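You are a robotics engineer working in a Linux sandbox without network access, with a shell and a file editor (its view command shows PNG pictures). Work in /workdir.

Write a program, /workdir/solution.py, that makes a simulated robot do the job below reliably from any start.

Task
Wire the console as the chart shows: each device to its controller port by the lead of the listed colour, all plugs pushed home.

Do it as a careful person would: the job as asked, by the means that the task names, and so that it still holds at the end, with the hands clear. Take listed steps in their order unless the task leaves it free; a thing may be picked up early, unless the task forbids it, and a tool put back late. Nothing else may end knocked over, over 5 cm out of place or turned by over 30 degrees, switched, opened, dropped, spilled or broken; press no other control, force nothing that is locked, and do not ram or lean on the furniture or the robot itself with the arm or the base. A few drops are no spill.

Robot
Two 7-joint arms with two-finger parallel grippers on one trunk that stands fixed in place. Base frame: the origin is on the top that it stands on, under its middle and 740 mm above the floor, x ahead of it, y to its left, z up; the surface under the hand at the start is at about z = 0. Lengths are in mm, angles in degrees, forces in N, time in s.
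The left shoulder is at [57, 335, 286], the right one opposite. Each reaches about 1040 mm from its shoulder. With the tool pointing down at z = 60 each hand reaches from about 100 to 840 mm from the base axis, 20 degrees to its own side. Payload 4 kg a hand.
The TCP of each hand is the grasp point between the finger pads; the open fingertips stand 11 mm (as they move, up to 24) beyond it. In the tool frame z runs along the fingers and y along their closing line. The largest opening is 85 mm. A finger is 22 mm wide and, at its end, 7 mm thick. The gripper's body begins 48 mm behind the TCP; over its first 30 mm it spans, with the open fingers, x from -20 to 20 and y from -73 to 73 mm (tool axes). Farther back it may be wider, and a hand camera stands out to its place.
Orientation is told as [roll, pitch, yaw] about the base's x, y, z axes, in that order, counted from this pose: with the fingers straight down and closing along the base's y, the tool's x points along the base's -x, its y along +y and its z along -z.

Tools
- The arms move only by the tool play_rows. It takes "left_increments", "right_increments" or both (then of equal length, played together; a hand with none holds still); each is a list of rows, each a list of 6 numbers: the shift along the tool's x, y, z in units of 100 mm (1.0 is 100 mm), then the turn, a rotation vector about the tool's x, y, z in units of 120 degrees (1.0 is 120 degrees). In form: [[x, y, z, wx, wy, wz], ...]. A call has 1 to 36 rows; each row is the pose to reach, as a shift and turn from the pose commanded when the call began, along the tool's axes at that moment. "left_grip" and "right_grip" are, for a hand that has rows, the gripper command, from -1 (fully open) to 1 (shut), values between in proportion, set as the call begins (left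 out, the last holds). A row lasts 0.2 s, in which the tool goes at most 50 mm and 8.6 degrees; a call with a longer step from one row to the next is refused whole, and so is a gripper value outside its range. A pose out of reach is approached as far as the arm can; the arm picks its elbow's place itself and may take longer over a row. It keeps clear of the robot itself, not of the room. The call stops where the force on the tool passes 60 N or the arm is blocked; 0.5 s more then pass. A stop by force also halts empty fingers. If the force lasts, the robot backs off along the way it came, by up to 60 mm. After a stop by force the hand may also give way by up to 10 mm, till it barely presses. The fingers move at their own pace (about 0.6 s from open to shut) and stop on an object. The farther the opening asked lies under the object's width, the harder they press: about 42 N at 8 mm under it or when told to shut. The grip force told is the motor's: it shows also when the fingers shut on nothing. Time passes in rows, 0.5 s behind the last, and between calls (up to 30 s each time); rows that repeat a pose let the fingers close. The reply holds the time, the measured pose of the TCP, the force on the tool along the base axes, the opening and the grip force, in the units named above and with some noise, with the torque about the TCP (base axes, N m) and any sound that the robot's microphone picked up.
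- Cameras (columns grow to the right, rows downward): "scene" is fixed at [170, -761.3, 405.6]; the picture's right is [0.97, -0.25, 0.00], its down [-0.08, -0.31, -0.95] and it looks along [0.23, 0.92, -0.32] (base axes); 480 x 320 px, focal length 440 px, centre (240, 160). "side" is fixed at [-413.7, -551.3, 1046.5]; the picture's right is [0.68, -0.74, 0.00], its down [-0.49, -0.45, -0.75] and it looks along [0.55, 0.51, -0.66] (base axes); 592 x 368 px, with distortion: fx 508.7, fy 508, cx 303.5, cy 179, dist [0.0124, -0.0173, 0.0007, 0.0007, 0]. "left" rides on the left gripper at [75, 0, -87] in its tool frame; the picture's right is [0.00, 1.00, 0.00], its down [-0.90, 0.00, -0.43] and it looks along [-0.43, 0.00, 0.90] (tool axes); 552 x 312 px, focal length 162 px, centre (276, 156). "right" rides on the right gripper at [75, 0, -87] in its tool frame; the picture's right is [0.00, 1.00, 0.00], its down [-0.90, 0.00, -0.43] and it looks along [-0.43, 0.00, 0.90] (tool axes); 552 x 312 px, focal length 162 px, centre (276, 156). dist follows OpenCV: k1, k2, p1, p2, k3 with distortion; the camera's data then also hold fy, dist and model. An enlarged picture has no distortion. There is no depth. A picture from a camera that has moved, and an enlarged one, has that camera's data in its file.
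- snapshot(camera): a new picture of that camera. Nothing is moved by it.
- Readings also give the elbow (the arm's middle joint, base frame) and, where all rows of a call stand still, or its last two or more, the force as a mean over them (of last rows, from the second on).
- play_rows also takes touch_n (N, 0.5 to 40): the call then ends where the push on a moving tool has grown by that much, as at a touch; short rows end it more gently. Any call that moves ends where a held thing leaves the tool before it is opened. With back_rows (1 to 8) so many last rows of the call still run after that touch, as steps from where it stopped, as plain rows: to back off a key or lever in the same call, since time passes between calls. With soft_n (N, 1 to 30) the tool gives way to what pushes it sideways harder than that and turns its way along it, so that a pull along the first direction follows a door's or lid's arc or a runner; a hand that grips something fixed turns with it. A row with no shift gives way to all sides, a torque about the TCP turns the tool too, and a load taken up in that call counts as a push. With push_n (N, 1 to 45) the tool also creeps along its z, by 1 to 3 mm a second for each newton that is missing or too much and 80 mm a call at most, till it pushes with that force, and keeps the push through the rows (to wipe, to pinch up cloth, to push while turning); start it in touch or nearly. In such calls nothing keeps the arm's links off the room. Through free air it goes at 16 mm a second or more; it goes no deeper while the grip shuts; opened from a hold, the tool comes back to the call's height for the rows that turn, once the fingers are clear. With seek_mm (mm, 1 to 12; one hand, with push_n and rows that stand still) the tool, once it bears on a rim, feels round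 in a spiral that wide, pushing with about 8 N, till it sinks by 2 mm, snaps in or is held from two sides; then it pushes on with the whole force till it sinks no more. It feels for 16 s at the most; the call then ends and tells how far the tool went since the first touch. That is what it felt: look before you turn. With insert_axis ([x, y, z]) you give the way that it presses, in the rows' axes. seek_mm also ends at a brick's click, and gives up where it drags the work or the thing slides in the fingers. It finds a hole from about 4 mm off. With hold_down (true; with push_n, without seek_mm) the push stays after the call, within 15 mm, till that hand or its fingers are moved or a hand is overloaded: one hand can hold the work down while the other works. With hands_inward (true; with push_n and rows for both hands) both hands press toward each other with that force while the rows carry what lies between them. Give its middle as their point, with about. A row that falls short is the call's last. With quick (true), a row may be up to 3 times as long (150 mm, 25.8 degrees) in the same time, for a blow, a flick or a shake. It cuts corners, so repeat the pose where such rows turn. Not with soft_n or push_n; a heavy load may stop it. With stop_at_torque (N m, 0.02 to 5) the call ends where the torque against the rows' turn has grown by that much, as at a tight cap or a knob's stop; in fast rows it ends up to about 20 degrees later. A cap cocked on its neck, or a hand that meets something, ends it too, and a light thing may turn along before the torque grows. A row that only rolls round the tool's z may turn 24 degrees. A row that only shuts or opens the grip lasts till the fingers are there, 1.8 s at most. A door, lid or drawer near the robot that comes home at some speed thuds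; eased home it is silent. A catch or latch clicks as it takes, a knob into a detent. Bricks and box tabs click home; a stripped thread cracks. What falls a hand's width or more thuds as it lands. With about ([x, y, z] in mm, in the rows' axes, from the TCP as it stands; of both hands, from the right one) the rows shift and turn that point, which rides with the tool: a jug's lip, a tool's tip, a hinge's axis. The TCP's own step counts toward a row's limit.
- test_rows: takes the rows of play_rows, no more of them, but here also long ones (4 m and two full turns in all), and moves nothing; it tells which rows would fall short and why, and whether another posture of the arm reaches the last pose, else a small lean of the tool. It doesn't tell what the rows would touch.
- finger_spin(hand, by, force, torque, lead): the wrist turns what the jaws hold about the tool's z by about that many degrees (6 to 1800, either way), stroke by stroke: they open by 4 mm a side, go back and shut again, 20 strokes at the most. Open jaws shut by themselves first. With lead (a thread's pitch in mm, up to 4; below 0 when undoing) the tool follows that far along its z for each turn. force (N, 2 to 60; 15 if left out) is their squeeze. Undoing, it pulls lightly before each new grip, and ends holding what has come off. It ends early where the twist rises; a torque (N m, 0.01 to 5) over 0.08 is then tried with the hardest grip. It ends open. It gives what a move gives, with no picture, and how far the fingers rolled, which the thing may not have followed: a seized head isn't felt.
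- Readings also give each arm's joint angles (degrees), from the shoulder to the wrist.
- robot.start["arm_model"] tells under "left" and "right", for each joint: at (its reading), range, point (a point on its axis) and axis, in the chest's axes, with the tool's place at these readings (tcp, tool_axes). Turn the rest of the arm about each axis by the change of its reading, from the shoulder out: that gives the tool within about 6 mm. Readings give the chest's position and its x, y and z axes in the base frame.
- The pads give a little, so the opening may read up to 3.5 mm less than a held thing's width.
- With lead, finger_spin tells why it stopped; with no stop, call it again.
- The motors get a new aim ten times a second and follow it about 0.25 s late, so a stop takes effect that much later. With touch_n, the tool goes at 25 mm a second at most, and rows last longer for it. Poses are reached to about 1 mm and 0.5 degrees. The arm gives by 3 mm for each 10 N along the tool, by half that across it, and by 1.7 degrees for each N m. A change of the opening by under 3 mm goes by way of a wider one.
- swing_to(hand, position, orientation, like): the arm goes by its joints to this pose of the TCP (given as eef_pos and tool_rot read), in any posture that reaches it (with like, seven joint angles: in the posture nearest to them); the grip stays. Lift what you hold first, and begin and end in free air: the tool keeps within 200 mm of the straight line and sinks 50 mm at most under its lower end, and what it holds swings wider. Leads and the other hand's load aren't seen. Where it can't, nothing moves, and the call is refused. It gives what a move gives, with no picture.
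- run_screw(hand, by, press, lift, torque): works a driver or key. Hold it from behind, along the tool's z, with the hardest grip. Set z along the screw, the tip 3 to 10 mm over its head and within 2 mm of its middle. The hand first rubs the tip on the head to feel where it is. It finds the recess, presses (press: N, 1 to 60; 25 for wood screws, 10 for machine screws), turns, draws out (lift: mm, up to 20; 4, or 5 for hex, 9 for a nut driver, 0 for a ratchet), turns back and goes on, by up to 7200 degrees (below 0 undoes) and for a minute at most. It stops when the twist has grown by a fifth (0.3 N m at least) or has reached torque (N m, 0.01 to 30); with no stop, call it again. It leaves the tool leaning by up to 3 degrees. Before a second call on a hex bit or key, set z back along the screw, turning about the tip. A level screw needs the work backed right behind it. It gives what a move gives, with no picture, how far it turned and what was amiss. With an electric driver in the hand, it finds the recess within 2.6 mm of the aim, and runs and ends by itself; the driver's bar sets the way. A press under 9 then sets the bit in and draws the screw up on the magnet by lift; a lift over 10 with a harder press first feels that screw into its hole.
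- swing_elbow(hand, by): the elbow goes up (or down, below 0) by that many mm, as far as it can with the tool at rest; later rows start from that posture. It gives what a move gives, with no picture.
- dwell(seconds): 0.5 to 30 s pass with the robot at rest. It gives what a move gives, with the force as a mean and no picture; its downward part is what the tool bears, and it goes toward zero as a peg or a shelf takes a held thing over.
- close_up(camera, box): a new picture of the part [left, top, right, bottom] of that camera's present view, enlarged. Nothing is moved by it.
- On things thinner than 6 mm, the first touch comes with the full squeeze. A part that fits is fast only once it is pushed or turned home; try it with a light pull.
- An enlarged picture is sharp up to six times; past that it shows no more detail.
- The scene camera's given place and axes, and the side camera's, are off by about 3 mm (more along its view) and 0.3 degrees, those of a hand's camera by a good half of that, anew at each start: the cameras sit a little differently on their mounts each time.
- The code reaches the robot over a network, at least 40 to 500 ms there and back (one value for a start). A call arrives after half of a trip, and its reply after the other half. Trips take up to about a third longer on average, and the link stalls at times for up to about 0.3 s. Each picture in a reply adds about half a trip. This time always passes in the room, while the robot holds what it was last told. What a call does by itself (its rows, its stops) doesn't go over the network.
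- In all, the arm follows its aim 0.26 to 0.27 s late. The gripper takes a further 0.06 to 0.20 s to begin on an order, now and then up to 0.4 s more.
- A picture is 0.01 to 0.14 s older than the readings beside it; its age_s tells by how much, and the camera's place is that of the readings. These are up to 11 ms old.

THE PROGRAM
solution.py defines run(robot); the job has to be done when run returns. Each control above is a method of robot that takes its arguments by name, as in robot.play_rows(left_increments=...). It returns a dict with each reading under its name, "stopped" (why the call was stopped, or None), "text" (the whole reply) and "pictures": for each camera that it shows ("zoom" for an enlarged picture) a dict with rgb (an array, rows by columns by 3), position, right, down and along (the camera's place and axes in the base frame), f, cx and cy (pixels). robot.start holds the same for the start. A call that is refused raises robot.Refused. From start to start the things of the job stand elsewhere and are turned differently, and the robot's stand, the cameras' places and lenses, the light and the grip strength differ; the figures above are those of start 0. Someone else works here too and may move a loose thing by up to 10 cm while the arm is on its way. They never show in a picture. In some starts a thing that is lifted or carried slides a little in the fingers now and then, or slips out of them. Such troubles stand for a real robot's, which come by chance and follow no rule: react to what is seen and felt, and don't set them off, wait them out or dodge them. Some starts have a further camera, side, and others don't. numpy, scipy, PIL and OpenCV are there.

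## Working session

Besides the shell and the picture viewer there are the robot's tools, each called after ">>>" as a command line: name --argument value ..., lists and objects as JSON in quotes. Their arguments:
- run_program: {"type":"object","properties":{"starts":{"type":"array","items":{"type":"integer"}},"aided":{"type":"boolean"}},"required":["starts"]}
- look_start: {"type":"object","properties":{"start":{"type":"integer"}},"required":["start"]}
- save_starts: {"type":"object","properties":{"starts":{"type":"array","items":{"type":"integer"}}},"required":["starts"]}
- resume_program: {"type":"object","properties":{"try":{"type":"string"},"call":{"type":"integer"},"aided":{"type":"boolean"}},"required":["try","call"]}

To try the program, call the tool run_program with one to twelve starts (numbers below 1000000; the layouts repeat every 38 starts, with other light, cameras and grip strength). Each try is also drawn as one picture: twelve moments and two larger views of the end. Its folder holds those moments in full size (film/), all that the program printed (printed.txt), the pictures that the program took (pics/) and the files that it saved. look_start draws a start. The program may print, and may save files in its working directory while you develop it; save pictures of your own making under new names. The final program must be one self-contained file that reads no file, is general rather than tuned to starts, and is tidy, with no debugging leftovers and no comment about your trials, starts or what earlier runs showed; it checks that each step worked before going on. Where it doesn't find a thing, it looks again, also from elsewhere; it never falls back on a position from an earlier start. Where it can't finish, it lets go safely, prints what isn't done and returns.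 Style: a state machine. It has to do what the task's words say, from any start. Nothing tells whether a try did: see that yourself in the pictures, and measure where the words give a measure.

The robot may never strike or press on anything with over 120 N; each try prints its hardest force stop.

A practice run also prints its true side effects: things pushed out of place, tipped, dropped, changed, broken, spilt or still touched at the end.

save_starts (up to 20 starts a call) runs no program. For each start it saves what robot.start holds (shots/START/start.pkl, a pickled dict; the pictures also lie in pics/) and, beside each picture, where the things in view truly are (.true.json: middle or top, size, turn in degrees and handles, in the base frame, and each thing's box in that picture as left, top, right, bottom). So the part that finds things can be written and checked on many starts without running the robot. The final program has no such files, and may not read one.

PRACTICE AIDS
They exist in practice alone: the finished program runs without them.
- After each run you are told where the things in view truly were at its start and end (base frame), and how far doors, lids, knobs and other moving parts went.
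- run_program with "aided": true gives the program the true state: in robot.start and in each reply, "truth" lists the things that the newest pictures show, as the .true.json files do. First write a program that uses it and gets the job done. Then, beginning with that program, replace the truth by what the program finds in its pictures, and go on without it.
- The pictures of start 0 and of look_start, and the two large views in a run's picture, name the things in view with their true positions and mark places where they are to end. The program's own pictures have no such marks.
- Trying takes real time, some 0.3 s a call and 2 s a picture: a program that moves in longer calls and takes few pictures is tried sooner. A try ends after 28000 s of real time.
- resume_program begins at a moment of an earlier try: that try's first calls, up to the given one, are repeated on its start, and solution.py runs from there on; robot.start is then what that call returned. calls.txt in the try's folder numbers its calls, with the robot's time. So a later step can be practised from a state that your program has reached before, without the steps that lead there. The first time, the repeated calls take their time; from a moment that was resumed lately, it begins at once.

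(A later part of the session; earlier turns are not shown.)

```bash
cd /workdir; cat dev/src/a_core.py dev/src/b_motion.py
```

```text
"""Wires the console as its chart shows.

The left hand does the work and the looking; the right arm is parked out of its way. A plug is
taken at a slant from behind, so that a quarter turn of the hand stands it over its socket with the
pin in full view of the hand camera. A plug that can't be taken like that is first laid down anew.
Lengths are in mm and angles in degrees, in the base frame unless a name says otherwise.
"""
import copy
import itertools
import re
import warnings
from collections import Counter
from contextlib import suppress
from dataclasses import dataclass
from functools import cached_property

import cv2
import numpy as np
from scipy.optimize import least_squares, linear_sum_assignment, minimize
from scipy.spatial.transform import Rotation

warnings.filterwarnings("ignore", "Gimbal lock")

UP = np.array([0.0, 0.0, 1.0])
TOOL_DOWN = np.diag([-1.0, 1.0, -1.0])

# The console, in its own frame: x along the rows, y from the ports to the devices.
DECK = 45.4
CONSOLE_HALF = np.array([160.0, 105.0])
RING = 9.0
PORTS = {f"{kind} {n + 1}": (first + 37.0 * n, -40.0)
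         for kind, first in (("IN", -133.5), ("OUT", 22.5)) for n in range(4)}
DEVICES = {name: (62.0 * (n - 2), 40.0) for n, name in
           enumerate(("START BUTTON", "GUARD SWITCH", "CUBE SENSOR", "READY LAMP", "BUZZER"))}
SOCKETS = {**PORTS, **DEVICES}

# The chart, in its own frame: x to the right along its foot, y toward its back.
CARD_HALF, CARD_HEIGHT, CARD_LEAN, STAND_DEPTH = 210.0, 302.0, np.radians(29.0), 193.0
CARD_ROWS = 209.5 - 44.7 * np.arange(5)
SWATCH = (-23.0, 108.0)

# A plug, along its axis from its middle toward the pin.
TIP, FACE, REAR, TAIL, RADIUS = 25.5, 11.5, -16.5, -25.5, 6.5
CORD = 390.0
COLOURS = ("red", "yellow", "green", "blue", "white")

# The hand, in the tool frame.
FINGERTIP, PAD_HALF = 24.0, 11.0
CAMERA_AT = np.array([75.0, 0.0, -87.0])
CAMERA_AXES = np.array([[0, 1, 0], [-0.9031, 0, -0.4294], [-0.4294, 0, 0.9031]]).T
OPEN, AJAR = 26.0, 20.0


class Setback(Exception):
    """A step didn't work; the job goes on from a new look."""


class Snag(Setback):
    """A cord has caught on something and holds the hand back."""


# ---------------------------------------------------------------- geometry

def unit(v):
    v = np.asarray(v, float)
    return v / np.maximum(np.linalg.norm(v, axis=-1, keepdims=True), 1e-9)


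def heading(azimuth, pitch=0.0):
    a, p = np.broadcast_arrays(np.radians(azimuth), np.radians(pitch))
    return np.stack([np.cos(a) * np.cos(p), np.sin(a) * np.cos(p), np.sin(p)], -1)


def azimuth_of(v):
    return np.degrees(np.arctan2(v[..., 1], v[..., 0]))


def angle_between(a, b):
    return np.degrees(np.arccos(np.clip((unit(a) * unit(b)).sum(-1), -1, 1)))


def frame(x, z):
    """Axes with this z and an x as near as may be to the given one."""
    z = unit(z)
    x = unit(x - z * (x * z).sum(-1, keepdims=True))
    x, z = np.broadcast_arrays(x, z)
    return np.stack([x, np.cross(z, x), z], -1)


def grid(*axes):
    return np.stack(np.meshgrid(*axes, indexing="ij"), -1).reshape(-1, len(axes)).astype(float)


def ramp(x, low, high):
    return np.clip((x - low) / (high - low), 0, 1)


def box_distance(points, low, high):
    out = np.maximum(low - points, points - high)
    return np.linalg.norm(np.maximum(out, 0), axis=-1) + np.minimum(out.max(-1), 0)


def segment_distance(points, a, b):
    along = b - a
    t = ((points - a) * along).sum(-1, keepdims=True) / (along * along).sum(-1, keepdims=True)
    return np.linalg.norm(points - a - np.clip(t, 0, 1) * along, axis=-1)


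@dataclass
class Place:
    """Where a thing stands on the table."""
    x: float
    y: float
    yaw: float

    @property
    def axes(self):
        return frame(heading(self.yaw), UP)

    def to_base(self, points):
        return np.asarray(points, float) @ self.axes.T + [self.x, self.y, 0]

    def to_own(self, points):
        return (np.asarray(points, float) - [self.x, self.y, 0]) @ self.axes

    def apart(self, other):
        """How far the ends of the console are from where they would be at the other place."""
        ends = np.outer((-1, 1), [CONSOLE_HALF[0], 0, 0])
        return np.linalg.norm(self.to_base(ends) - other.to_base(ends), axis=1).max()


@dataclass(eq=False)
class Plug:
    """A plug's middle and the way its pin points."""
    middle: np.ndarray
    axis: np.ndarray

    def at(self, along):
        return self.middle + np.multiply.outer(along, self.axis)

    def __getitem__(self, index):
        return Plug(self.middle[index], self.axis[index])

    def turned(self, angle):
        return Plug(self.middle, heading(azimuth_of(self.axis) + angle))

    def to_base(self, position, axes):
        return Plug(position + axes @ self.middle, axes @ self.axis)

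    def to_tool(self, position, axes):
        return Plug((self.middle - position) @ axes, self.axis @ axes)

    def balls(self):
        along = np.array([22.0, 16.0, 6.0, -2.5, -11.0, -21.0])
        return np.c_[self.at(along), [2.5, 2.5, RADIUS, RADIUS, RADIUS, 3.5]]


# ---------------------------------------------------------------- the arm and what is in its way

class Arm:
    """Kinematics of a seven-joint arm, for many postures at once."""

    def __init__(self, start, hand):
        model = start["arm_model"][hand]
        chest, turn = np.array(start["chest position"]), np.array(start["chest axes"]).T
        points = np.vstack([model["point"], model["tcp"]]) @ turn.T + chest
        axes = unit(np.array(model["axis"]) @ turn.T)
        tool = turn @ np.array(model["tool_axes"]).T
        for j, angle in enumerate(model["at"]):
            back = Rotation.from_rotvec(-angle * axes[j], degrees=True).as_matrix()
            points[j + 1:] = points[j] + (points[j + 1:] - points[j]) @ back.T
            axes[j + 1:] = axes[j + 1:] @ back.T
            tool = back @ tool
        self.points, self.axes, self.tool = points, axes, Rotation.from_matrix(tool).as_matrix()
        self.low, self.high = np.array(model["range"]).T
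        self.signs = np.round(axes[np.arange(7), [2, 1, 2, 1, 2, 1, 2]])
        self.shoulder = np.array([points[0, 0], points[0, 1], points[1, 2]])
        self.upper, self.fore, self.hand = np.diff(points[[1, 3, 5, 7], 2])
        self.crosses = np.cross(axes[:, None], np.eye(3)).transpose(0, 2, 1)

    def forward(self, q):
        """TCP, tool axes, joint points and joint axes of each posture."""
        q = np.radians(np.atleast_2d(q))
        turn = np.broadcast_to(np.eye(3), (len(q), 3, 3))
        point = np.broadcast_to(self.points[0], (len(q), 3))
        points, axes = [], []
        for j, cross in enumerate(self.crosses):
            points.append(point)
            axes.append(turn @ self.axes[j])
            angle = q[:, j, None, None]
            turn = turn @ (np.eye(3) + np.sin(angle) * cross + (1 - np.cos(angle)) * (cross @ cross))
            point = point + turn @ (self.points[j + 1] - self.points[j])
        return point, turn @ self.tool, np.stack(points, 1), np.stack(axes, 1)

    def margin(self, q):
        return np.minimum(q - self.low, self.high - q).min(-1)

    def refine(self, q, position, axes=None, steps=3):
        """The postures nearest to q that reach the pose, or the position alone."""
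        q = np.array(np.atleast_2d(q), float)
        for _ in range(steps):
            tcp, tool, points, joint_axes = self.forward(q)
            error = (position - tcp) / 300
            jacobian = np.cross(joint_axes, tcp[:, None] - points) / 300
            ease = np.ones(q.shape + (1,))
            if axes is None:
                ease = ramp(np.minimum(q - self.low, self.high - q), 4, 40)[..., None]
            else:
                turn = Rotation.from_matrix(axes @ tool.transpose(0, 2, 1)).as_rotvec()
                error = np.hstack([error, turn])
                jacobian = np.concatenate([jacobian, joint_axes], 2)
            normal = jacobian.transpose(0, 2, 1) @ (ease * jacobian) + 1e-4 * np.eye(error.shape[1])
            q += np.degrees(((ease * jacobian) @ np.linalg.solve(normal, error[..., None]))[..., 0]).clip(-40, 40)
            if axes is None:
                q = q.clip(self.low + 8, self.high - 8)
        return q

    def slack(self, position, axes):
        """How far within its reach the wrist is at each pose."""
        span = np.linalg.norm(position - axes[..., 2] * self.hand - self.shoulder, axis=-1)
        return np.minimum(span - 255, self.upper + self.fore - 12 - span)

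    def postures(self, position, axes):
        """Postures that reach a pose, over the elbow's places and both ways to bend the shoulder and the wrist."""
        if self.slack(position, axes) < 0:
            return np.zeros((0, 7))
        reach = position - axes[:, 2] * self.hand - self.shoulder
        span = np.linalg.norm(reach)
        line = frame(UP, reach)
        ahead = (self.upper ** 2 - self.fore ** 2 + span ** 2) / (2 * span)
        swivel = heading(np.arange(-100, 101, 10)) * np.sqrt(self.upper ** 2 - ahead ** 2)
        elbow = (swivel + ahead * UP) @ line.T
        hinge = np.cross(elbow, reach - elbow)
        upper, fore = (frame(np.cross(hinge, link), link) for link in (elbow, reach - elbow))
        shoulder = Rotation.from_matrix(upper).as_euler("ZYZ", degrees=True)
        wrist = Rotation.from_matrix(fore.transpose(0, 2, 1) @ axes @ self.tool.T).as_euler("ZYZ", degrees=True)
        bend = angle_between(elbow, reach - elbow)[:, None]
        ways = [(angles, angles * [1, -1, 1] + [180, 0, 180]) for angles in (shoulder, wrist)]
        q = np.vstack([np.hstack([first, bend, last]) for first, last in itertools.product(*ways)])
        q = (q * self.signs + 180) % 360 - 180
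        q = q[(self.margin(q) > 0) & (q[:, 1] > -45) & (np.abs(q[:, 2]) < 95)]
        if len(q):
            q = self.refine(q, position, axes)
            q = q[(np.linalg.norm(self.forward(q)[0] - position, axis=1) < 1) & (self.margin(q) > 5)]
        return q


def hand_boxes(width):
    """The half of the hand at y > 0 as boxes (low corner, high corner); the fingers come first."""
    y = width / 2
    return np.array([
        [[-PAD_HALF, y, -14], [PAD_HALF, y + 7, FINGERTIP]],
        [[-PAD_HALF, y + 7, -14], [PAD_HALF, y + 13.5, 17]],
        [[-14, y, -35], [14, y + 36, -14]],
        [[-18, y, -50], [18, y + 48, -35]],
        [[-20, 0, -100], [20, 68, -50]],
        [[-55, 0, -125], [-32, 20, -82]],
        [[64, 0, -121], [96, 15, -88]],
        [[37, 0, -170], [78, 47, -135]],
        [[-38, 0, -200], [38, 38, -100]]], float)


def hand_points(width, boxes=slice(None)):
    corners = np.array([c for box in hand_boxes(width)[boxes] for c in itertools.product(*box.T)])
    return np.unique(np.vstack([corners, corners * [1, -1, 1]]), axis=0)


class Room:
    """What the left arm has to keep clear of."""
    MAST = [((0, 0, 0), (0, 0, 60), 58), ((-100, 0, 100), (55, 0, 100), 35),
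            ((-10, 0, 100), (-125, 0, 620), 30), ((-125, 0, 620), (-125, 0, 1200), 35)]

    def __init__(self):
        self.console = self.chart = self.wall = None
        self.posts = [(np.array(a, float), np.array(b, float), r) for a, b, r in self.MAST]
        self.standing = {}
        self.lying = []

    def socket(self, name):
        return self.console.to_base([*SOCKETS[name], DECK])

    def seated(self, name):
        return Plug(self.socket(name) + FACE * UP, -UP)

    def on_console(self, points, rim=0.0):
        return (np.abs(self.console.to_own(points)[..., :2]) < CONSOLE_HALF + rim).all(-1)

    def ground(self, points):
        return np.where(self.on_console(points), DECK, 0.0)

    def to_ground(self, points):
        """Distance to the table and the console's case."""
        gap = points[..., 2]
        if self.console:
            case = box_distance(self.console.to_own(points), np.r_[-CONSOLE_HALF, -50], np.r_[CONSOLE_HALF, DECK])
            gap = np.minimum(gap, case)
        return gap

    def to_things(self, points):
        """Distance to the chart and the robot's own posts."""
        gap = np.min([segment_distance(points, a, b) - r for a, b, r in self.posts], 0)
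        if not self.chart:
            return np.minimum(gap, points[..., 2] - CARD_HEIGHT)
        x, y, z = np.moveaxis(self.chart.to_own(points), -1, 0)
        sides = np.stack([np.abs(x) - CARD_HALF, np.maximum.reduce([
            z * np.sin(CARD_LEAN) - (y + 3) * np.cos(CARD_LEAN), z - CARD_HEIGHT * np.cos(CARD_LEAN), y - STAND_DEPTH])], -1)
        return np.minimum(gap, np.linalg.norm(np.maximum(sides, 0), axis=-1) + np.minimum(sides.max(-1), 0))

    def to_furniture(self, points):
        """Distance to those things and to the wall behind the chart."""
        gap = self.to_things(points)
        return np.minimum(gap, -self.wall.to_own(points)[..., 1]) if self.wall else gap

    def fixed_balls(self):
        """The devices and the standing plugs, as rows of centre and radius."""
        if not self.console:
            return np.zeros((0, 4))
        tops = np.array([[x + dx, 82 + dy, DECK + 8] for x, _ in DEVICES.values() for dx, dy in grid((-9, 9), (-6, 6))])
        devices = np.c_[self.console.to_base(tops), np.full(len(tops), 10.0)]
        return np.vstack([devices] + [self.seated(name).balls() for name in self.standing])

    def balls(self):
        return np.vstack([self.fixed_balls()] + [plug.balls() - [0, 0, 0, 2] for plug in self.lying])

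    def arches(self):
        """Where the cords rise from the standing plugs."""
        return np.array([[*self.socket(name) + 50 * UP, 30] for name in self.standing]).reshape(-1, 4)


def hand_to_balls(positions, axes, width, balls):
    """For each pose, the hand's least distance to the balls."""
    if not len(balls):
        return np.full(len(positions), 1000.0)
    local = (balls[:, :3] - positions[:, None]) @ axes
    local[..., 1] = np.abs(local[..., 1])
    boxes = hand_boxes(width)
    return (box_distance(local[:, :, None], boxes[:, 0], boxes[:, 1]).min(2) - balls[:, 3]).min(1)


def placed(points, positions, axes):
    return positions[:, None] + points @ axes.transpose(0, 2, 1)


def hand_fits(room, positions, axes, width):
    """Clearance of the hand at work in each pose: the fingertips may come within 1 mm of the ground."""
    axes = np.broadcast_to(axes, (len(positions), 3, 3))
    tips, rest = (placed(hand_points(width, part), positions, axes) for part in (slice(2), slice(2, None)))
    edges = placed(grid((-PAD_HALF, PAD_HALF), (-width / 2 - 7, 0, width / 2 + 7), (-7, 0, 8, 16)), positions, axes)
    gap = np.minimum.reduce([room.to_ground(rest).min(1) - 5, room.to_furniture(rest).min(1) - 12,
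                             room.to_furniture(tips).min(1) - 5, room.to_ground(edges).min(1) + 4,
                             hand_to_balls(positions, axes, width, room.balls())])
    return np.where(room.to_ground(tips).min(1) > 0.8, gap, -1.0)


def links_gap(room, arm, q):
    """Clearance of the arm's links from the room, and of its hand from the arm itself."""
    tcp, _, joints, _ = arm.forward(q)
    elbow, wrist = joints[:, 3, None], joints[:, 5, None]
    share = np.linspace(0, 1, 6)[:, None]
    upper = elbow + share[:3] * (arm.shoulder - elbow)
    lower = np.concatenate([elbow + share * (wrist - elbow), wrist + 0.55 * share * (tcp[:, None] - wrist)], 1)
    links = np.concatenate([upper, lower], 1)
    hand = wrist + share * (tcp[:, None] - wrist)
    to_balls = np.linalg.norm(links[:, :, None] - room.balls()[:, :3], axis=-1).min((1, 2), initial=1000)
    return np.minimum.reduce([room.to_furniture(links).min(1) - 50, room.to_ground(links).min(1) - 52, to_balls - 55,
                              segment_distance(hand, arm.shoulder, elbow).min(1) - 125])


# ---------------------------------------------------------------- moving

@dataclass
class Load:
    """A plug in the hand (tool frame), and the point that its cord is tied to, if any."""
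    plug: Plug
    anchor: np.ndarray = None


class Hand:
    """One arm: its readings, its straight moves and its swings between postures."""

    def __init__(self, robot, side, room):
        self.robot, self.side, self.room = robot, side, room
        self.arm = Arm(robot.start, side)
        self.reply = robot.start
        self.aim = self.pose
        self.load = None
        self.dice = np.random.default_rng(0)

    def reading(self, name):
        return np.array(self.reply[f"{self.side}_{name}"], float)

    @property
    def pose(self):
        turn = Rotation.from_euler("xyz", self.reading("tool_rot"), degrees=True)
        return self.reading("eef_pos"), turn.as_matrix() @ TOOL_DOWN

    @property
    def joints(self):
        return self.reading("joint angles")

    @property
    def width(self):
        return float(self.reading("grip_width"))

    def heard(self, sound):
        return bool(re.search(rf"heard:.*{sound}", self.reply["text"]))

    def line(self, *goals, axes=None, width=None, step=40.0, **options):
        """Goes straight through the positions; tells whether it got to the last one."""
        origin, start_axes = self.aim
        axes = start_axes if axes is None else axes
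        turn = Rotation.from_matrix(start_axes.T @ axes).as_rotvec(degrees=True)
        path, last = [], origin
        for goal in goals:
            count = int(np.ceil(max(np.linalg.norm(goal - last) / step, np.linalg.norm(turn) / 8, 1)))
            path += list(np.linspace(last, goal, count + 1)[1:])
            last = goal
        turning = max(np.ceil(np.linalg.norm(turn) / 8), 1)
        rows = [[*((p - origin) @ start_axes / 100), *(turn / 120 * min((i + 1) / turning, 1))]
                for i, p in enumerate(path)]
        options[f"{self.side}_increments"] = np.array(rows).tolist()
        if width is not None:
            options[f"{self.side}_grip"] = 1 - 2 * width / 85
        try:
            self.reply = self.robot.play_rows(**options)
        except self.robot.Refused as refusal:
            raise Setback(f"a move was refused: {refusal}") from None
        arrived = not self.reply["stopped"] and np.linalg.norm(self.pose[0] - last) < 6
        self.aim = (np.array(last, float), axes) if arrived and "push_n" not in options else self.pose
        return arrived

    def grip(self, width):
        self.line(self.aim[0], width=width)

    def swing(self, q):
        position, axes = (x[0] for x in self.arm.forward(q)[:2])
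        angles = Rotation.from_matrix(axes @ TOOL_DOWN).as_euler("xyz", degrees=True)
        try:
            self.reply = self.robot.swing_to(hand=self.side, position=position.tolist(),
                                             orientation=angles.tolist(), like=q.tolist())
        except self.robot.Refused:
            return False
        arrived = not self.reply["stopped"] and np.linalg.norm(self.pose[0] - position) < 6
        self.aim = (position, axes) if arrived else self.pose
        if not arrived:
            raise Setback(f"a swing ended early: {self.reply['stopped']}")
        return True

    def follow(self, vias):
        """Swings through the postures, and turns back where a cord pulls."""
        for q in vias:
            before = self.joints
            if not self.swing(q):
                return False
            if np.linalg.norm(self.reading("force")) > 6:
                self.swing(before)
                raise Snag("a cord holds the hand back")
        return True

    def gap(self, q):
        """Clearance of the whole arm, with what it holds, in each posture."""
        tcp, tool = self.arm.forward(q)[:2]
        points = hand_points(OPEN)
        if self.load:
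            points = np.vstack([points, self.load.plug.at(TIP)])
        points = placed(points, tcp, tool)
        balls = np.vstack([self.room.balls(), self.room.arches()])
        return np.minimum.reduce([self.room.to_ground(points).min(1) - 10, self.room.to_furniture(points).min(1),
                                  hand_to_balls(tcp, tool, OPEN, balls), links_gap(self.room, self.arm, q)])

    def passable(self, vias):
        """Whether swings through these postures stay clear, near their straight lines and within the cord's reach."""
        legs = [np.linspace(a, b, int(np.abs(b - a).max() / 4) + 3) for a, b in zip(vias, vias[1:])]
        if self.arm.margin(vias[1:]).min() < 4:
            return False
        tracks = [self.arm.forward(leg)[0] for leg in legs]
        for tcp in tracks:
            if (segment_distance(tcp, tcp[0], tcp[-1] + 1e-3).max() > (60 if self.load else 150)
                    or tcp[:, 2].min() < min(tcp[0, 2], tcp[-1, 2]) - 35):
                return False
        tcp = np.vstack(tracks)
        if self.load and self.load.anchor is not None:
            stretch = np.linalg.norm(tcp - self.load.anchor, axis=1)
            if stretch.max() > max(0.8 * CORD, stretch[0] + 5, stretch[-1] + 5):
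                return False
        gap = self.gap(np.vstack(legs))
        near_ends = [gap[end] - 3 + 0.1 * np.linalg.norm(tcp - tcp[end], axis=1) for end in (0, -1)]
        return bool((gap >= np.minimum(np.minimum(*near_ends), 25)).all())

    def route(self, goal, stray):
        """The postures to swing through, the goal among them, or None. With stray, the ways tried vary by chance."""
        ends = self.arm.forward([self.joints, goal])[0]
        shapes = [(1, 0), (2, 0), (2, 50), (3, 30), (3, 90), (4, 60), (4, 160)]
        for count, rise in [(3, 60), (4, 120), (5, 30), (6, 200)] if stray else shapes:
            vias = np.linspace(self.joints, goal, count + 1)
            if count > 1:
                chance = stray * self.dice.normal(size=10)
                track = np.linspace(*ends, count + 1)[1:-1] + rise * UP + 40 * chance[7:]
                vias[1:-1] = self.arm.refine(vias[1:-1] + 12 * chance[:7], track, steps=6)
            if self.passable(vias):
                return vias[1:]
        return None

    def travel(self, goals):
        """Goes to the first of the postures that there is a way to, and returns its index."""
        for stray in (0, 0.5, 1, 1, 1.5, 2):
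            for index, goal in enumerate(goals):
                vias = self.route(goal, stray)
                if vias is not None and self.follow(vias):
                    return index
        raise Setback("there is no free way for the arm")

    def strain(self, q):
        """How awkward each posture is, in the units of joint travel."""
        return (6 * np.maximum(22 - self.arm.margin(q), 0) + 4 * np.maximum(20 - np.abs(q[:, 5]), 0)
                + 0.8 * np.maximum(np.abs(q[:, 2]) - 35, 0)
                + 1.5 * np.maximum(70 - links_gap(self.room, self.arm, q), 0))

    def stances(self, position, axes, shifts=()):
        """Postures at a pose from which straight moves by each of the shifts are free."""
        q = self.arm.postures(position, axes)
        if len(q):
            q = q[links_gap(self.room, self.arm, q) > 8]
        for shift in shifts:
            if len(q):
                there = self.arm.refine(q, position + shift, axes, steps=4)
                q = q[(self.arm.margin(there) > 6) & (links_gap(self.room, self.arm, there) > 3)
                      & (np.abs(there - q).max(1) < 45)
                      & (np.linalg.norm(self.arm.forward(there)[0] - position - shift, axis=1) < 1)]
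        return q

    def stances_to_look(self, eye, points, across=None):
        """Postures, best first, that have the camera at the eye and the points in clear view.

        With across, those come first in which the picture's right points that way.
        """
        sight = unit(unit(points - eye).mean(0))
        found, costs = [np.zeros((0, 7))], [np.zeros(0)]
        for azimuth, dip in grid(np.arange(0, 360, 20), (-0.15, -0.4)):
            axes = frame(heading(azimuth) + 0.01 * UP, sight) @ frame(np.array([1.0, 0, 0]), np.array([dip, 0, 1])).T
            hidden = 1 - in_clear_view((points - eye) @ axes @ CAMERA_AXES).mean()
            q = self.arm.postures(eye - axes @ CAMERA_AT, axes) if hidden < 0.5 else []
            if len(q):
                found.append(q)
                askew = 0 if across is None else angle_between(axes[:, 1], across)
                costs.append(1500 * hidden + 3 * askew + joint_travel(q, self.joints))
        q, cost = np.vstack(found), np.concatenate(costs)
        if not len(q):
            return q
        order = np.argsort(cost + self.strain(q))
        return q[order[self.gap(q)[order] > 20]]


def in_clear_view(local):
    """Whether points, in the camera's frame, are in its picture and not behind the fingers."""
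    x, y = np.moveaxis(local[..., :2] / np.maximum(local[..., 2:], 1.0), -1, 0)
    return (np.abs(x) < 1.68) & (np.abs(y) < 0.94) & (y < 0.055 + 0.42 * np.maximum(np.abs(x) - 0.22, 0))


def joint_travel(a, b):
    return np.linalg.norm((a - b) * [1, 1, 0.7, 1, 0.8, 1, 0.8], axis=-1)
```

```bash
cd /workdir; cat dev/src/g_plan.py dev/src/f_table.py dev/src/f_plugs.py
```

```text
# ---------------------------------------------------------------- planning

PLUGGING_SLANTS = (35, 30, 42, 50)
CARRYING_SLANTS = (90, 70, 110, 50, 130, 35, 145)
BITE, STANDOFF, DROP, LIFT, HOVER, BACK = 5.3, 70.0, 18.0, 75.0, 95.0, 45.0
HANGING, LANDING, TRAIL = 490.0, 335.0, 330.0
ANEW, HOPELESS = 300.0, 900.0


def grip_of(slant, flipped=False, back=0.0):
    """A plug in the tool frame, taken with the fingers at this angle to it and their tips just off the ground."""
    acute = np.radians(min(slant, 180 - slant))
    if slant in PLUGGING_SLANTS and not flipped:
        corner = FACE - 4.4 - 2 * PAD_HALF * np.sin(acute)
    else:
        corner = (FACE + REAR) / 2 - np.sign(90.1 - slant) * min(BITE * (np.tan(acute) - 1 / np.tan(acute)) / 2, PAD_HALF)
    sine, cosine = np.sin(np.radians(slant)), np.cos(np.radians(slant))
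    axis, up = np.array([sine, 0, cosine]), np.array([cosine, 0, -sine])
    middle = np.array([-PAD_HALF * np.sign(90.1 - slant), 0, FINGERTIP]) + BITE * up + (back - corner) * axis
    mirror = [-1 if flipped else 1, 1, 1]
    return Plug(middle * mirror, axis * mirror)


def girth(grip):
    """How thick the lead is where this grip has it: at the plug's body or behind that."""
    return 2 * RADIUS if (FINGERTIP * UP - grip.middle) @ grip.axis > REAR - PAD_HALF else 5.3


def taking_pose(plug, grip):
    """The hand's pose that holds a lying plug by this grip; also for many plugs at once."""
    axes = frame(-UP, plug.axis) @ frame(UP, grip.axis).T
    return plug.middle - axes @ grip.middle, axes


def seated_pose(socket, grip, side):
    """The hand's pose that has the held plug home in the socket, with the camera on the given side."""
    axes = frame(heading(side), -UP) @ frame(-UP, grip.axis).T
    return socket - axes @ grip.at(FACE), axes


def standoff(position, axes, distance=STANDOFF):
    """Where the hand waits before it takes a plug, which it sees from there just beyond the fingertips."""
    if axes[2, 0] > 0.3:
        return position - distance * axes @ unit([0.15, 0, 1]) + DROP * UP
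    return position - distance * axes @ unit([0.45, 0, 1])


def nearness(points, places):
    """The cost of being near places that have been tried before."""
    distances = np.linalg.norm(points[:, None, :2] - np.reshape(places, (-1, 3))[:, :2], axis=-1)
    return 250 * ramp(distances, 70, 20).sum(1)


@dataclass
class Step:
    """A way for the hand to work: its pose and opening, its grip, and the posture to begin from."""
    position: np.ndarray
    axes: np.ndarray
    width: float
    grip: Plug
    posture: np.ndarray
    cost: float

    @property
    def plug(self):
        return self.grip.to_base(self.position, self.axes)

    @property
    def level_axes(self):
        """The level directions toward the camera's side and across the fingers."""
        return unit(self.axes[:, :2].T * [1, 1, 0])


def best_of(steps, count=12):
    return sorted(steps, key=lambda step: step.cost)[:count]


class Planner:
    """Chooses how to take, carry, lay down and plug in."""

    def __init__(self, room, table, hand):
        self.room, self.table, self.hand = room, table, hand
        self.failed = []

    def steps(self, position, axes, width, grip, postures, cost):
        """The steps at a pose, one for each posture; none where the hand has failed before."""
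        if not len(postures) or any(np.linalg.norm(position - step.position) < 7
                                    and angle_between(axes.T, step.axes.T).max() < 20 for step in self.failed):
            return []
        return [Step(position, axes, width, grip, q, cost + strain) for q, strain in zip(postures, self.hand.strain(postures))]

    def from_here(self, steps, weight=1.0):
        """The best of the steps, counting the way to them."""
        for step in steps:
            step.cost += weight * joint_travel(step.posture, self.hand.joints)
        return best_of(steps)

    def brush(self, position, axes, width):
        """The cost of the hand's brushing the cords of standing plugs."""
        return 3 * max(-hand_to_balls(position[None], axes[None], width, self.room.arches())[0], 0)

    def free_run(self, position, axes, width, way, clearance):
        """How far along a way, given as its end, the hand keeps this clearance."""
        path = position + np.outer(np.linspace(0, 1, 40), way)
        free = hand_fits(self.room, path, axes, width) > clearance
        return path[max(np.argmin(np.r_[free, False]) - 1, 0)]

    # ---- taking

    def room_to_take(self, plug, grip):
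        """The opening with which the hand fits around a lying plug, and the clearance it has then."""
        position, axes = taking_pose(plug, grip)
        above = position + DROP * UP
        path = np.vstack([position + np.outer([0, 0.5, 2], DROP * UP), np.linspace(above, standoff(position, axes), 4)])
        room = copy.copy(self.room)
        room.lying = [other for other in room.lying if np.linalg.norm(other.middle - plug.middle) > 9]
        widths = np.array([OPEN, AJAR]) - 2 * RADIUS + girth(grip)
        wide, narrow = (hand_fits(room, path, axes, width).min() for width in widths)
        return (widths[0], wide) if wide > min(3, narrow - 1) else (widths[1], narrow - 1)

    def takings(self, plug, grip, view=None):
        """The ways to take a lying plug by this grip."""
        position, axes = taking_pose(plug, grip)
        width, gap = self.room_to_take(plug, grip)
        if gap < 0:
            return []
        cost = 15 * max(4 - gap, 0) + self.brush(position, axes, width)
        if view:
            tips = grid(np.arange(-PAD_HALF, 12, 4), np.outer((-1, 1), width / 2 + np.array([-3, 2, 7])).ravel(), (FINGERTIP,))
            feet = position + tips @ axes.T
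            feet = feet[feet[:, 2] < feet[:, 2].min() + 5]
            feet[:, 2] = plug.middle[2] - 4.5
            cost += 1500 * clutter(view, self.room, feet).mean()
        for distance in (STANDOFF, 0.55 * STANDOFF):
            wait = standoff(position, axes, distance)
            q = self.hand.stances(wait, axes, [position - wait, position + LIFT * UP - wait])
            if len(q):
                return self.steps(position, axes, width, grip, q, cost + STANDOFF - distance)
        return []

    def direct(self, plugs, name, view, cord_way):
        """The best ways to take one of the plugs so that it can be plugged in."""
        steps = []
        for slant in PLUGGING_SLANTS:
            grip = grip_of(slant)
            takings = [step for plug in plugs for step in self.takings(plug, grip, view)]
            ends = self.pluggings(name, grip, cord_way) if takings else []
            postures, costs = np.array([end.posture for end in ends]), np.array([end.cost for end in ends])
            for step in takings if ends else ():
                step.cost += (0.5 * joint_travel(step.posture, postures) + costs).min() + 5 * abs(slant - PLUGGING_SLANTS[0])
                steps.append(step)
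            if min((step.cost for step in steps), default=np.inf) < 150:
                break
        return self.from_here(steps, 0.3)

    def aside(self, plugs, view):
        """The best ways to take one of the plugs, at need behind its body, only to lay it down elsewhere."""
        holds = [(slant, 0) for slant in CARRYING_SLANTS] + [(90, 26), (90, 40)]
        steps = []
        for plug, (slant, back), flipped in itertools.product(plugs, holds, (False, True)):
            for step in self.takings(plug, grip_of(slant, flipped, back), view):
                step.cost += 2 * abs(slant - 90) + 8 * back
                steps.append(step)
        return self.from_here(steps, 0.3)

    def trouble(self, plug):
        """What it would cost to take a plug that lay like this: ANEW if only to lay it down again."""
        for slant in (35, 50):
            steps = self.takings(plug, grip_of(slant))
            if steps:
                return min(best_of(steps)[0].cost + 5 * (slant - 35), ANEW - 50)
        return ANEW if any(self.takings(plug, grip_of(90, flipped)) for flipped in (False, True)) else HOPELESS

    # ---- plugging in

    def room_to_plug(self, position, axes):
        path = position + np.vstack([np.outer([0, 15, 30, 50, HOVER], UP), np.outer([-20, -BACK], axes[:, 2])])
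        return hand_fits(self.room, path, axes, AJAR + 2).min()

    def pluggings(self, name, grip, cord_way):
        """The ways to bring a held plug home; its cord leaves on the side away from the camera."""
        steps, socket, balls = [], self.room.socket(name), self.room.fixed_balls()
        for side in np.arange(0, 360, 15) + self.room.console.yaw:
            position, axes = seated_pose(socket, grip, side)
            gap = self.room_to_plug(position, axes)
            if gap > 1:
                q = self.hand.stances(position + HOVER * UP, axes, [-HOVER * UP, -HOVER * UP - BACK * axes[:, 2]])
                sight = segment_distance(balls[:, :3], socket, position + 22 * UP + axes @ CAMERA_AT) - balls[:, 3]
                cost = (15 * max(4 - gap, 0) + self.brush(position, axes, AJAR) + 10 * np.clip(8 - sight.min(), 0, 8)
                        + 0.004 * angle_between(-heading(side), cord_way) ** 2)
                steps += self.steps(position, axes, AJAR + 2, grip, q, cost)
        return steps

    def passings(self, point, grip, goal, upright):
        """Postures, best first, that have the held plug pin down, or else level, with its cord hanging near the point."""
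        poses = [seated_pose(point + 30 * heading(side), grip, side) if upright else
                 taking_pose(Plug(point + 50 * heading(side) + 75 * UP, heading(side)), grip) for side in range(0, 360, 20)]
        q = np.vstack([self.hand.arm.postures(*pose) for pose in poses])
        if not len(q):
            return q
        order = np.argsort(np.hypot(joint_travel(q, self.hand.joints), joint_travel(q, goal)) + self.hand.strain(q))
        return q[order[self.hand.gap(q)[order] > 20]][:6]

    # ---- laying down

    def spots(self, colour, least):
        """Points of the table with this much room around them, and the room that each has."""
        points = self.room.console.to_base(grid(np.arange(-460, 421, 20), np.arange(-320, 321, 20), (RADIUS,)))
        free = np.minimum(self.table.room_at(points, colour), self.room.to_furniture(points + 70 * UP) - 45)
        keep = (free > least) & ~self.room.on_console(points, least)
        return points[keep], free[keep]

    def landing(self, colour, names, avoid):
        """Which socket the first plug of a lead goes to, and how the other one is to land on the way there."""
        points, free = self.spots(colour, 10)
        retake, choices = grip_of(PLUGGING_SLANTS[0]), []
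        for name in names:
            away = (points - self.room.socket(name)) * [1, 1, 0]
            plugs, reach = Plug(points, unit(away)), np.linalg.norm(away, axis=1)
            costs = 5 * np.maximum(75 - free, 0) + 1.5 * np.abs(reach - 0.63 * CORD) + nearness(points, avoid)
            costs[(reach > 0.74 * CORD) | (reach < 0.35 * CORD)] += HOPELESS
            costs[self.hand.arm.slack(plugs.at(TIP) + HANGING * UP, TOOL_DOWN) < -30] += HOPELESS
            order = np.argsort(costs)[:80]
            pose = taking_pose(plugs[order], retake)
            awkward = (self.hand.arm.slack(*pose) < 30) | (hand_fits(self.room, *pose, OPEN) < 3)
            for k in order[np.argsort(costs[order] + ANEW / 2 * awkward)[:8]]:
                short = Plug(plugs[k].at(-30), plugs[k].axis)
                troubles = [self.trouble(plug) for plug in (plugs[k].turned(-30), short, plugs[k].turned(30))]
                choices.append((costs[k] + np.mean(troubles), name, plugs[k]))
        if not choices:
            raise Setback("there is no room on the table for the lead")
        return min(choices, key=lambda choice: choice[0])[1:]

    def layings(self, colour, grip, anchor, avoid):
        """The best ways to lay the held plug on bare table so that it can be taken at a slant.

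        A plug stays as it is laid only if its cord trails behind it: from the anchor, or else from
        the place where the other plug is landed first.
        """
        points, free = self.spots(colour, 18)
        azimuths = np.arange(0, 360, 20)
        plugs = Plug(points.repeat(len(azimuths), 0), np.tile(heading(azimuths), (len(points), 1)))
        costs = 6 * np.maximum(50 - free.repeat(len(azimuths)), 0) + nearness(plugs.middle, avoid)
        if anchor is None:
            trail = plugs.middle - np.multiply.outer(np.linspace(0.2, 1, 5) * TRAIL, plugs.axis)
            bare = self.table.room_at(trail[-1], colour)
            costs += 3 * np.maximum(50 - bare, 0) + 0.2 * np.linalg.norm(trail[-1] - self.hand.pose[0], axis=1)
            costs[(bare < 8) | self.room.on_console(trail, 30).any(0) | (self.room.to_furniture(trail + 70 * UP) < 50).any(0)
                  | (self.hand.arm.slack(trail[-1] + HANGING * UP, TOOL_DOWN) < 10)] = np.inf
        else:
            drawn = (plugs.middle - anchor) * [1, 1, 0]
            reach = np.linalg.norm(drawn, axis=1)
            costs += 4 * np.maximum(angle_between(plugs.axis, drawn) - 10, 0) + 1.5 * np.abs(reach - 0.7 * CORD)
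            costs[reach > 0.8 * CORD] = np.inf
        retake = grip_of(PLUGGING_SLANTS[0])
        for later, least in ((retake, 35), (grip, 15)):
            costs[self.hand.arm.slack(*taking_pose(plugs, later)) < least] = np.inf
        steps, places = [], 0
        for batch in np.array_split(np.argsort(costs)[:np.isfinite(costs).sum()], 30):
            for k in batch[hand_fits(self.room, *taking_pose(plugs[batch], retake), OPEN + 16) > 5] if len(batch) else ():
                ways = self.takings(plugs[k], grip)
                if not ways or self.trouble(plugs[k]) >= ANEW:
                    continue
                trouble = np.mean([self.trouble(plugs[k].turned(angle)) for angle in (-25, 25)])
                for step in ways:
                    step.cost += costs[k] + 2 * trouble
                steps, places = steps + ways, places + 1
                if places > 24:
                    return self.from_here(steps, 0.3)
        return self.from_here(steps, 0.3)


class Table:
    """What the latest pictures showed of the table top."""
    CELL, CORNER, SIZE = 2.5, np.array([-100.0, -600.0]), (900, 1350)

    def __init__(self):
        self.points = sheet(*(low + np.arange(0, size, self.CELL) for low, size in zip(self.CORNER, self.SIZE)), 2.0)
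        self.shares = {name: np.zeros(self.points.shape[:2], np.float32) for name in (*COLOURS, "wood")}

    def note(self, view, room):
        pixels = view.project(self.points)
        steep = np.linalg.norm(self.points - view.position, axis=-1) < 1.8 * view.position[2]
        seen = view.sees(self.points) & steep & ~room.on_console(view.at_height(pixels, DECK), 5)
        for name, share in self.shares.items():
            share[seen] = lookup(view.colours[name], pixels[seen])

    def room_at(self, points, colour):
        """How far the table is bare around each point, but for the lead of this colour."""
        wood = self.shares["wood"]
        others = np.max([self.shares[name] for name in COLOURS if name not in (colour, "white")], 0)
        own = cv2.dilate(self.shares[colour], cv2.getStructuringElement(cv2.MORPH_ELLIPSE, (13, 13))) > 0.4
        own &= cv2.dilate(others, np.ones((3, 3))) < 0.2
        bare = (wood > 0.5) | (own & (cv2.GaussianBlur(wood, (0, 0), 10) > 0.55))
        distance = self.CELL * cv2.distanceTransform(bare.astype(np.uint8), cv2.DIST_L2, 5)
        return lookup(distance, (points[..., :2] - self.CORNER) / self.CELL)


# ---------------------------------------------------------------- the plugs

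# Points on and around a plug's outline: along its axis, across it, and the weight of its colour there.
OUTLINE = np.vstack([np.c_[points, np.full(len(points), weight / len(points))] for weight, points in (
    (0.40, grid((-12, -7, -2.5, 2, 7), (-5.2, 0, 5.2))),
    (0.20, grid((FACE - 1.3,), (-4.5, -2, 2, 4.5))),
    (0.15, grid((REAR + 1.3,), (-5, 5))),
    (0.25, np.vstack([grid((-19, -21.5, -24), (-1.4, 1.4)), grid((-28, -31), (0,))])),
    (-0.40, grid((-12, -7, -2.5, 2, 7), (-7.8, 7.8))),
    (-0.25, grid((FACE + 1.3, FACE + 4), (-4.7, 4.7))),
    (-0.15, grid((FACE + 3, 19, 29, 33), (0,))),
    (-0.20, grid((REAR - 1.5, -23), (-5.8, 5.8))))])


# The edges of a plug: along its axis, out from it, the angle round it from the side that faces the camera,
# the edge's normal (along and out), and its weight. Angles over 90 are the far rims of the body's ends.
EDGES = np.vstack([np.c_[points, np.full(len(points), weight / len(points))] for weight, points in (
    (0.18, grid((FACE - 0.1,), (6.2,), np.linspace(-66, 66, 7), (1,), (0,))),
    (0.08, grid((FACE - 0.1,), (6.2,), (-150, -128, 128, 150), (1,), (0,))),
    (0.18, grid((REAR + 0.1,), (6.2,), np.linspace(-66, 66, 7), (-1,), (0,))),
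    (0.10, grid((REAR + 0.1,), (6.2,), (-134, -120, 120, 134), (-1,), (0,))),
    (0.08, grid((19, 22.5), (1.75,), (-90, 90), (0,), (1,))),
    (0.20, grid((TIP - 0.1,), (0.6,), (-90, 0, 90), (1,), (0,))),
    (0.06, grid((-23,), (3.0,), (-90, 90), (0,), (1,))),
    (0.12, grid((TAIL,), (2.6,), (-60, 0, 60), (-1,), (0,))))])


def plug_scores(view, colour, middles, axes):
    """How well plugs in these poses match the picture (1 at best)."""
    sight = unit(middles - view.position)
    side = unit(np.cross(axes, sight))
    cosine = np.abs((axes * sight).sum(-1, keepdims=True))
    along, across, weight = OUTLINE.T
    end = np.sign(along) * (np.minimum(np.abs(along - FACE), np.abs(along - REAR)) < 4.5)
    bulge = end * np.sqrt(np.maximum(RADIUS ** 2 - across ** 2, 0)) * cosine / np.sqrt(1.05 - cosine ** 2)
    points = middles[:, None] + (along + bulge)[..., None] * axes[:, None] + across[:, None] * side[:, None]
    pixels = view.project(points)
    return np.where(view.holds(pixels), lookup(view.colours[colour], pixels), 0.5) @ weight


def fit_plug(views, colour, plug, moves, turns, span=1.0):
    """The best pose near the given one, and its score. It may shift along the moves and turn about the turns."""
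    ways = len(moves) + len(turns)
    steps = grid(*[np.arange(-2, 3) if ways < 5 else (-1, 0, 1)] * ways)
    for size in span * np.array([2.0, 2.0, 1.5, 1.0, 1.0, 0.6, 0.4, 0.25]):
        middles = plug.middle + size * steps[:, :len(moves)] @ np.reshape(moves, (-1, 3))
        axes = unit(plug.axis + np.cross(size * 0.06 * steps[:, len(moves):] @ np.reshape(turns, (-1, 3)), plug.axis))
        scores = np.mean([plug_scores(view, colour, middles, axes) for view in views], 0)
        best = scores > scores.max() - 0.003
        plug = Plug(middles[best].mean(0), unit(axes[best].mean(0)))
    return plug, float(scores.max())


def edge_scores(views, middles, axes, reach):
    """How well the edges of plugs in these poses lie within reach of edges in the picture (0.5 is very well).

    Further views show the same plug at the same place of the picture; only the edges that all have count.
    """
    eye = views[0].position
    side = unit(np.cross(axes, middles - eye))
    own_axes = np.stack([axes, np.cross(axes, side), side], 1)
    along, out, angle, normal_along, normal_out, weight = EDGES.T
    hidden = normal_along * (((eye - middles) * axes).sum(1, keepdims=True) - along) < 0
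    radial = heading(angle)[:, [2, 0, 1]] * np.where(hidden & (np.abs(angle) > 90), -1, 1)[..., None]
    points = middles[:, None] + (out[:, None] * radial + np.outer(along, [1, 0, 0])) @ own_axes
    normals = (normal_out[:, None] * radial + np.outer(normal_along, [1, 0, 0])) @ own_axes
    pixels = views[0].project(points + np.multiply.outer(reach * np.array([-3, -1, 1, 3]), normals))
    contrasts = np.linalg.norm(np.diff([lookup(view.tones, pixels) for view in views], axis=1), axis=-1)
    return (contrasts[:, 1] / (contrasts.sum(1) + 0.12)).min(0) @ weight


def fit_held(views, plug, position, axes):
    """The pose of a plug between the pads of a hand in this pose, where it may have slid and turned; and its score.

    Its distance from the camera shows poorly, so it is taken to pass near the same spot of the pads as before.
    """
    hinge, sight = axes[:, 1], unit(plug.middle - views[0].position)
    pivot = plug.at((position + (FINGERTIP - BITE) * axes[:, 2] - plug.middle) @ plug.axis)
    moves = np.array([np.cross(hinge, sight), sight, hinge])
    coarse = grid(np.arange(-12, 12.1, 0.5), np.arange(-6, 7, 3), (-0.5, 0, 0.5), (-3, 0, 3))
    fine = grid(*[np.arange(-2, 3)] * 4) * [0.3, 1.2, 0.25, 1.2]
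    fits = []
    for best in np.outer(np.arange(-54, 64, 9), [0, 0, 0, 1]):
        for changes, reach in ((coarse, 0.5), (fine, 0.3), (fine / 2, 0.25), (fine / 4, 0.25)):
            tries = best + changes
            turn = np.radians(tries[:, 3:])
            plugs = Plug(plug.middle + tries[:, :3] @ moves,
                         plug.axis * np.cos(turn) + np.cross(hinge, plug.axis) * np.sin(turn))
            astray = np.cross(plugs.middle - pivot, plugs.axis) @ hinge
            scores = (edge_scores(views, plugs.middle, plugs.axis, reach)
                      - 0.04 * astray ** 2 / (astray ** 2 + 6) - 0.02 * turn[:, 0] ** 2 / (turn[:, 0] ** 2 + 0.02))
            best = tries[scores.argmax()]
        fits.append((plugs[scores.argmax()], float(scores.max())))
    return max(fits, key=lambda fit: fit[1])


def standing_height(views, plug, colour):
    """How far above this pose a plug is seen to stand in its socket, or None if the socket is empty."""
    parts = plug.at(FACE - np.array([[2, 4, 6], [14, 18, 22]]))
    if max(view.sample(view.colours[colour], parts).mean(1).min() for view in views) < 0.3:
        return None
    shifts = grid((-1, 0, 1), (-1, 0, 1), np.arange(-2, 14))
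    middles, axes = plug.middle + shifts, np.tile(plug.axis, (len(shifts), 1))
    scores = np.mean([edge_scores([view], middles, axes, 0.8) + 0.3 * plug_scores(view, colour, middles, axes)
                      for view in views], 0)
    return shifts[(scores - 0.03 * (shifts[:, 2] > 3)).argmax(), 2]


def in_plain_sight(view, room, points):
    """Whether nothing known stands between the camera and each point."""
    sight = points[:, None] + np.linspace(0, 0.9, 30)[:, None] ** 2 * (view.position - points)[:, None]
    balls = room.fixed_balls()
    past = segment_distance(balls[:, :3], points[:, None], view.position) - balls[:, 3]
    return (view.sees(points) & (past.min(1) > 0)
            & (np.minimum(room.to_ground(sight), room.to_things(sight)).min(1) > 0))


def find_plugs(view, room):
    """For each colour, the plugs that lie on the table or the console, the clearest first."""
    cell = 1.5
    radius = np.linalg.norm(sheet(*[np.arange(-15, 15.1, cell)] * 2, 0), axis=-1)
    core, around = radius < 5.5, (radius > 9) & (radius < 15)
    kernel = (core / core.sum() - around / around.sum()).astype(np.float32)
    tries = grid(np.arange(-12, 13, 3), (-1.5, 0, 1.5), np.arange(0, 360, 15))
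    axes = heading(tries[:, 2])
    shifts = tries[:, :1] * axes + tries[:, 1:2] * np.cross(UP, axes)
    found = []
    for ground, (length, width) in ((0.0, (650, 450)), (DECK, CONSOLE_HALF + 15)):
        plane = room.console.to_base(sheet(np.arange(-length, length, cell), np.arange(-width, width, cell), ground + RADIUS))
        pixels, seen = view.project(plane), view.sees(plane)
        for colour in COLOURS:
            if colour == "white" and ground:
                continue
            blobs = cv2.filter2D(lookup(view.colours[colour], pixels) * seen, -1, kernel)
            peaks = (blobs > 0.36) & (blobs == cv2.dilate(blobs, np.ones((11, 11))))
            spots = plane[peaks][np.argsort(-blobs[peaks])]
            for spot in spots[(room.ground(spots) == ground) & in_plain_sight(view, room, spots)][:15]:
                scores = plug_scores(view, colour, spot + shifts, axes)
                if scores.max() > 0.4:
                    guess = Plug(spot + shifts[scores.argmax()], axes[scores.argmax()])
                    found.append((colour, *fit_plug([view], colour, guess, np.eye(3)[:2], [UP], 0.6)))
    plugs = {colour: [] for colour in COLOURS}
    for colour, plug, score in sorted(found, key=lambda entry: -entry[2]):
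        others = [other.at(np.array([-32.0, -20, -8, 4])) for other in plugs[colour]]
        apart = [segment_distance(other, view.position, plug.middle).min() for other in others]
        if (score > (0.7 if colour == "white" else 0.6) and min(apart, default=99) > 9
                and in_plain_sight(view, room, plug.middle[None])[0]):
            plugs[colour].append(plug)
    return plugs


def clutter(view, room, points):
    """How far each point on the ground is covered by a lead, as the picture shows it."""
    painted = np.max([view.sample(view.colours[name], points) for name in COLOURS if name != "white"], 0)
    white = view.sample(view.colours["white"], points) * ~room.on_console(points, 10)
    return np.maximum(painted, white) * view.sees(points)
```

```bash
cd /workdir/dev; cat at.py | head -40; grep -n "^   \[15[5-9]\]\|^   \[16[0-9]\]" ../runs/013_start12/printed.txt | cut -c1-200; python at.py 013_12:155-173 cols=3 w=520
```

```text
# at.py RUNSTART:n,n ... : the program's picture at (or first after) my call number n; fN = film frame
import sys,pickle
from lib import *
I=[];N=[];cols=3;W=552;C={}
for a in sys.argv[1:]:
    if a.startswith('cols='): cols=int(a[5:]); continue
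    if a.startswith('w='): W=int(a[2:]); continue
    r,ns=a.split(':'); r=r if 'start' in r else r.replace('_','_start')
    L=C.get(r) or C.setdefault(r,readlog(r))
    for n in ns.split(','):
        if n[0]=='f':
            F=pickle.load(open(f'/workdir/runs/{r}/film.pkl','rb')); lo,hi=map(int,n[1:].split('-'))
            P=[(k,cv2.imdecode(j,-1)) for k,j in F if lo<=k<=hi]
        else:
            lo,hi=map(int,n.split('-')) if '-' in n else (int(n),10**6)
            P=[(k,list(L[k][2]['pictures'].values())[0]['rgb']) for k in range(lo,min(hi+1,len(L))) if L[k][2].get('pictures')]
            if '-' not in n: P=P[:1]
        for k,i in P: I.append(cv2.resize(i,(W,int(W*i.shape[0]/i.shape[1])),interpolation=cv2.INTER_AREA)); N.append(f'{r[9:]}:{k}')
mont(I,cols,'/workdir/view/a.png',N)
199:   [155] close_up
200:   [156] t=323.6 (2) play_ l [216.9, 120.4, 145.4] F [-0.6, -0.1, -0.5] w 13.0 q [-5, 36, -35, 118, -14, 59, -42]
201:   [157] close_up
203:   [158] t=325.9 (2) play_ l [216.3, 120.3, 126.9] F [-0.2, -0.1, -0.2] w 13.0 q [-3, 36, -34, 121, -13, 54, -43]
204:   [159] t=327.8 (3) play_ l [216.0, 120.9, 96.6] F [-0.3, 0.1, -0.7] w 13.0 q [-2, 41, -33, 122, -12, 49, -42]
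205:   [160] close_up
207:   [161] t=329.0 (1) play_ l [217.9, 120.3, 94.4] F [-1.6, -0.5, -0.1] w 13.0 q [-2, 41, -33, 122, -12, 48, -42]
208:   [162] t=330.4 (2) play_ l [217.6, 119.2, 89.9] F [0.2, -1.3, 0.4] w 13.0 q [-1, 42, -32, 122, -12, 48, -42] stopped in row 4 (left hand): the force on the tool changed by as much as was asked; 
210:   [163] t=331.7 (1) play_ l [217.6, 119.6, 94.4] F [-0.6, 0.1, -0.2] w 13.0 q [-1, 41, -32, 122, -12, 48, -42]
211:   [164] t=344.9 (19) play_ l [205.0, 115.1, 71.0] F [1.3, -0.2, 1.3] w 13.0 q [-2, 49, -32, 121, -13, 48, -38] the left tool went since the first touch: [-12.3, -4.4, -18.3] stopped in row 2 (lef
213:   [165] close_up
214:   [166] t=346.4 (2) play_ l [205.0, 115.4, 92.7] F [0.4, 0.0, -0.5] w 13.0 q [-3, 46, -33, 120, -14, 51, -39]
215:   [167] t=347.9 (2) play_ l [217.2, 120.0, 172.1] F [0.2, -0.5, -0.8] w 13.0 q [-4, 29, -35, 118, -16, 62, -43]
216:   [168] close_up
217:   [169] t=348.9 (1) play_ l [217.5, 120.6, 146.0] F [0.6, -0.6, 0.8] w 13.0 q [-3, 33, -33, 120, -15, 57, -42]
```

View /workdir/dev/view/a.png

```text
The path /workdir/dev/view/a.png does not exist. Please provide a valid path.
```

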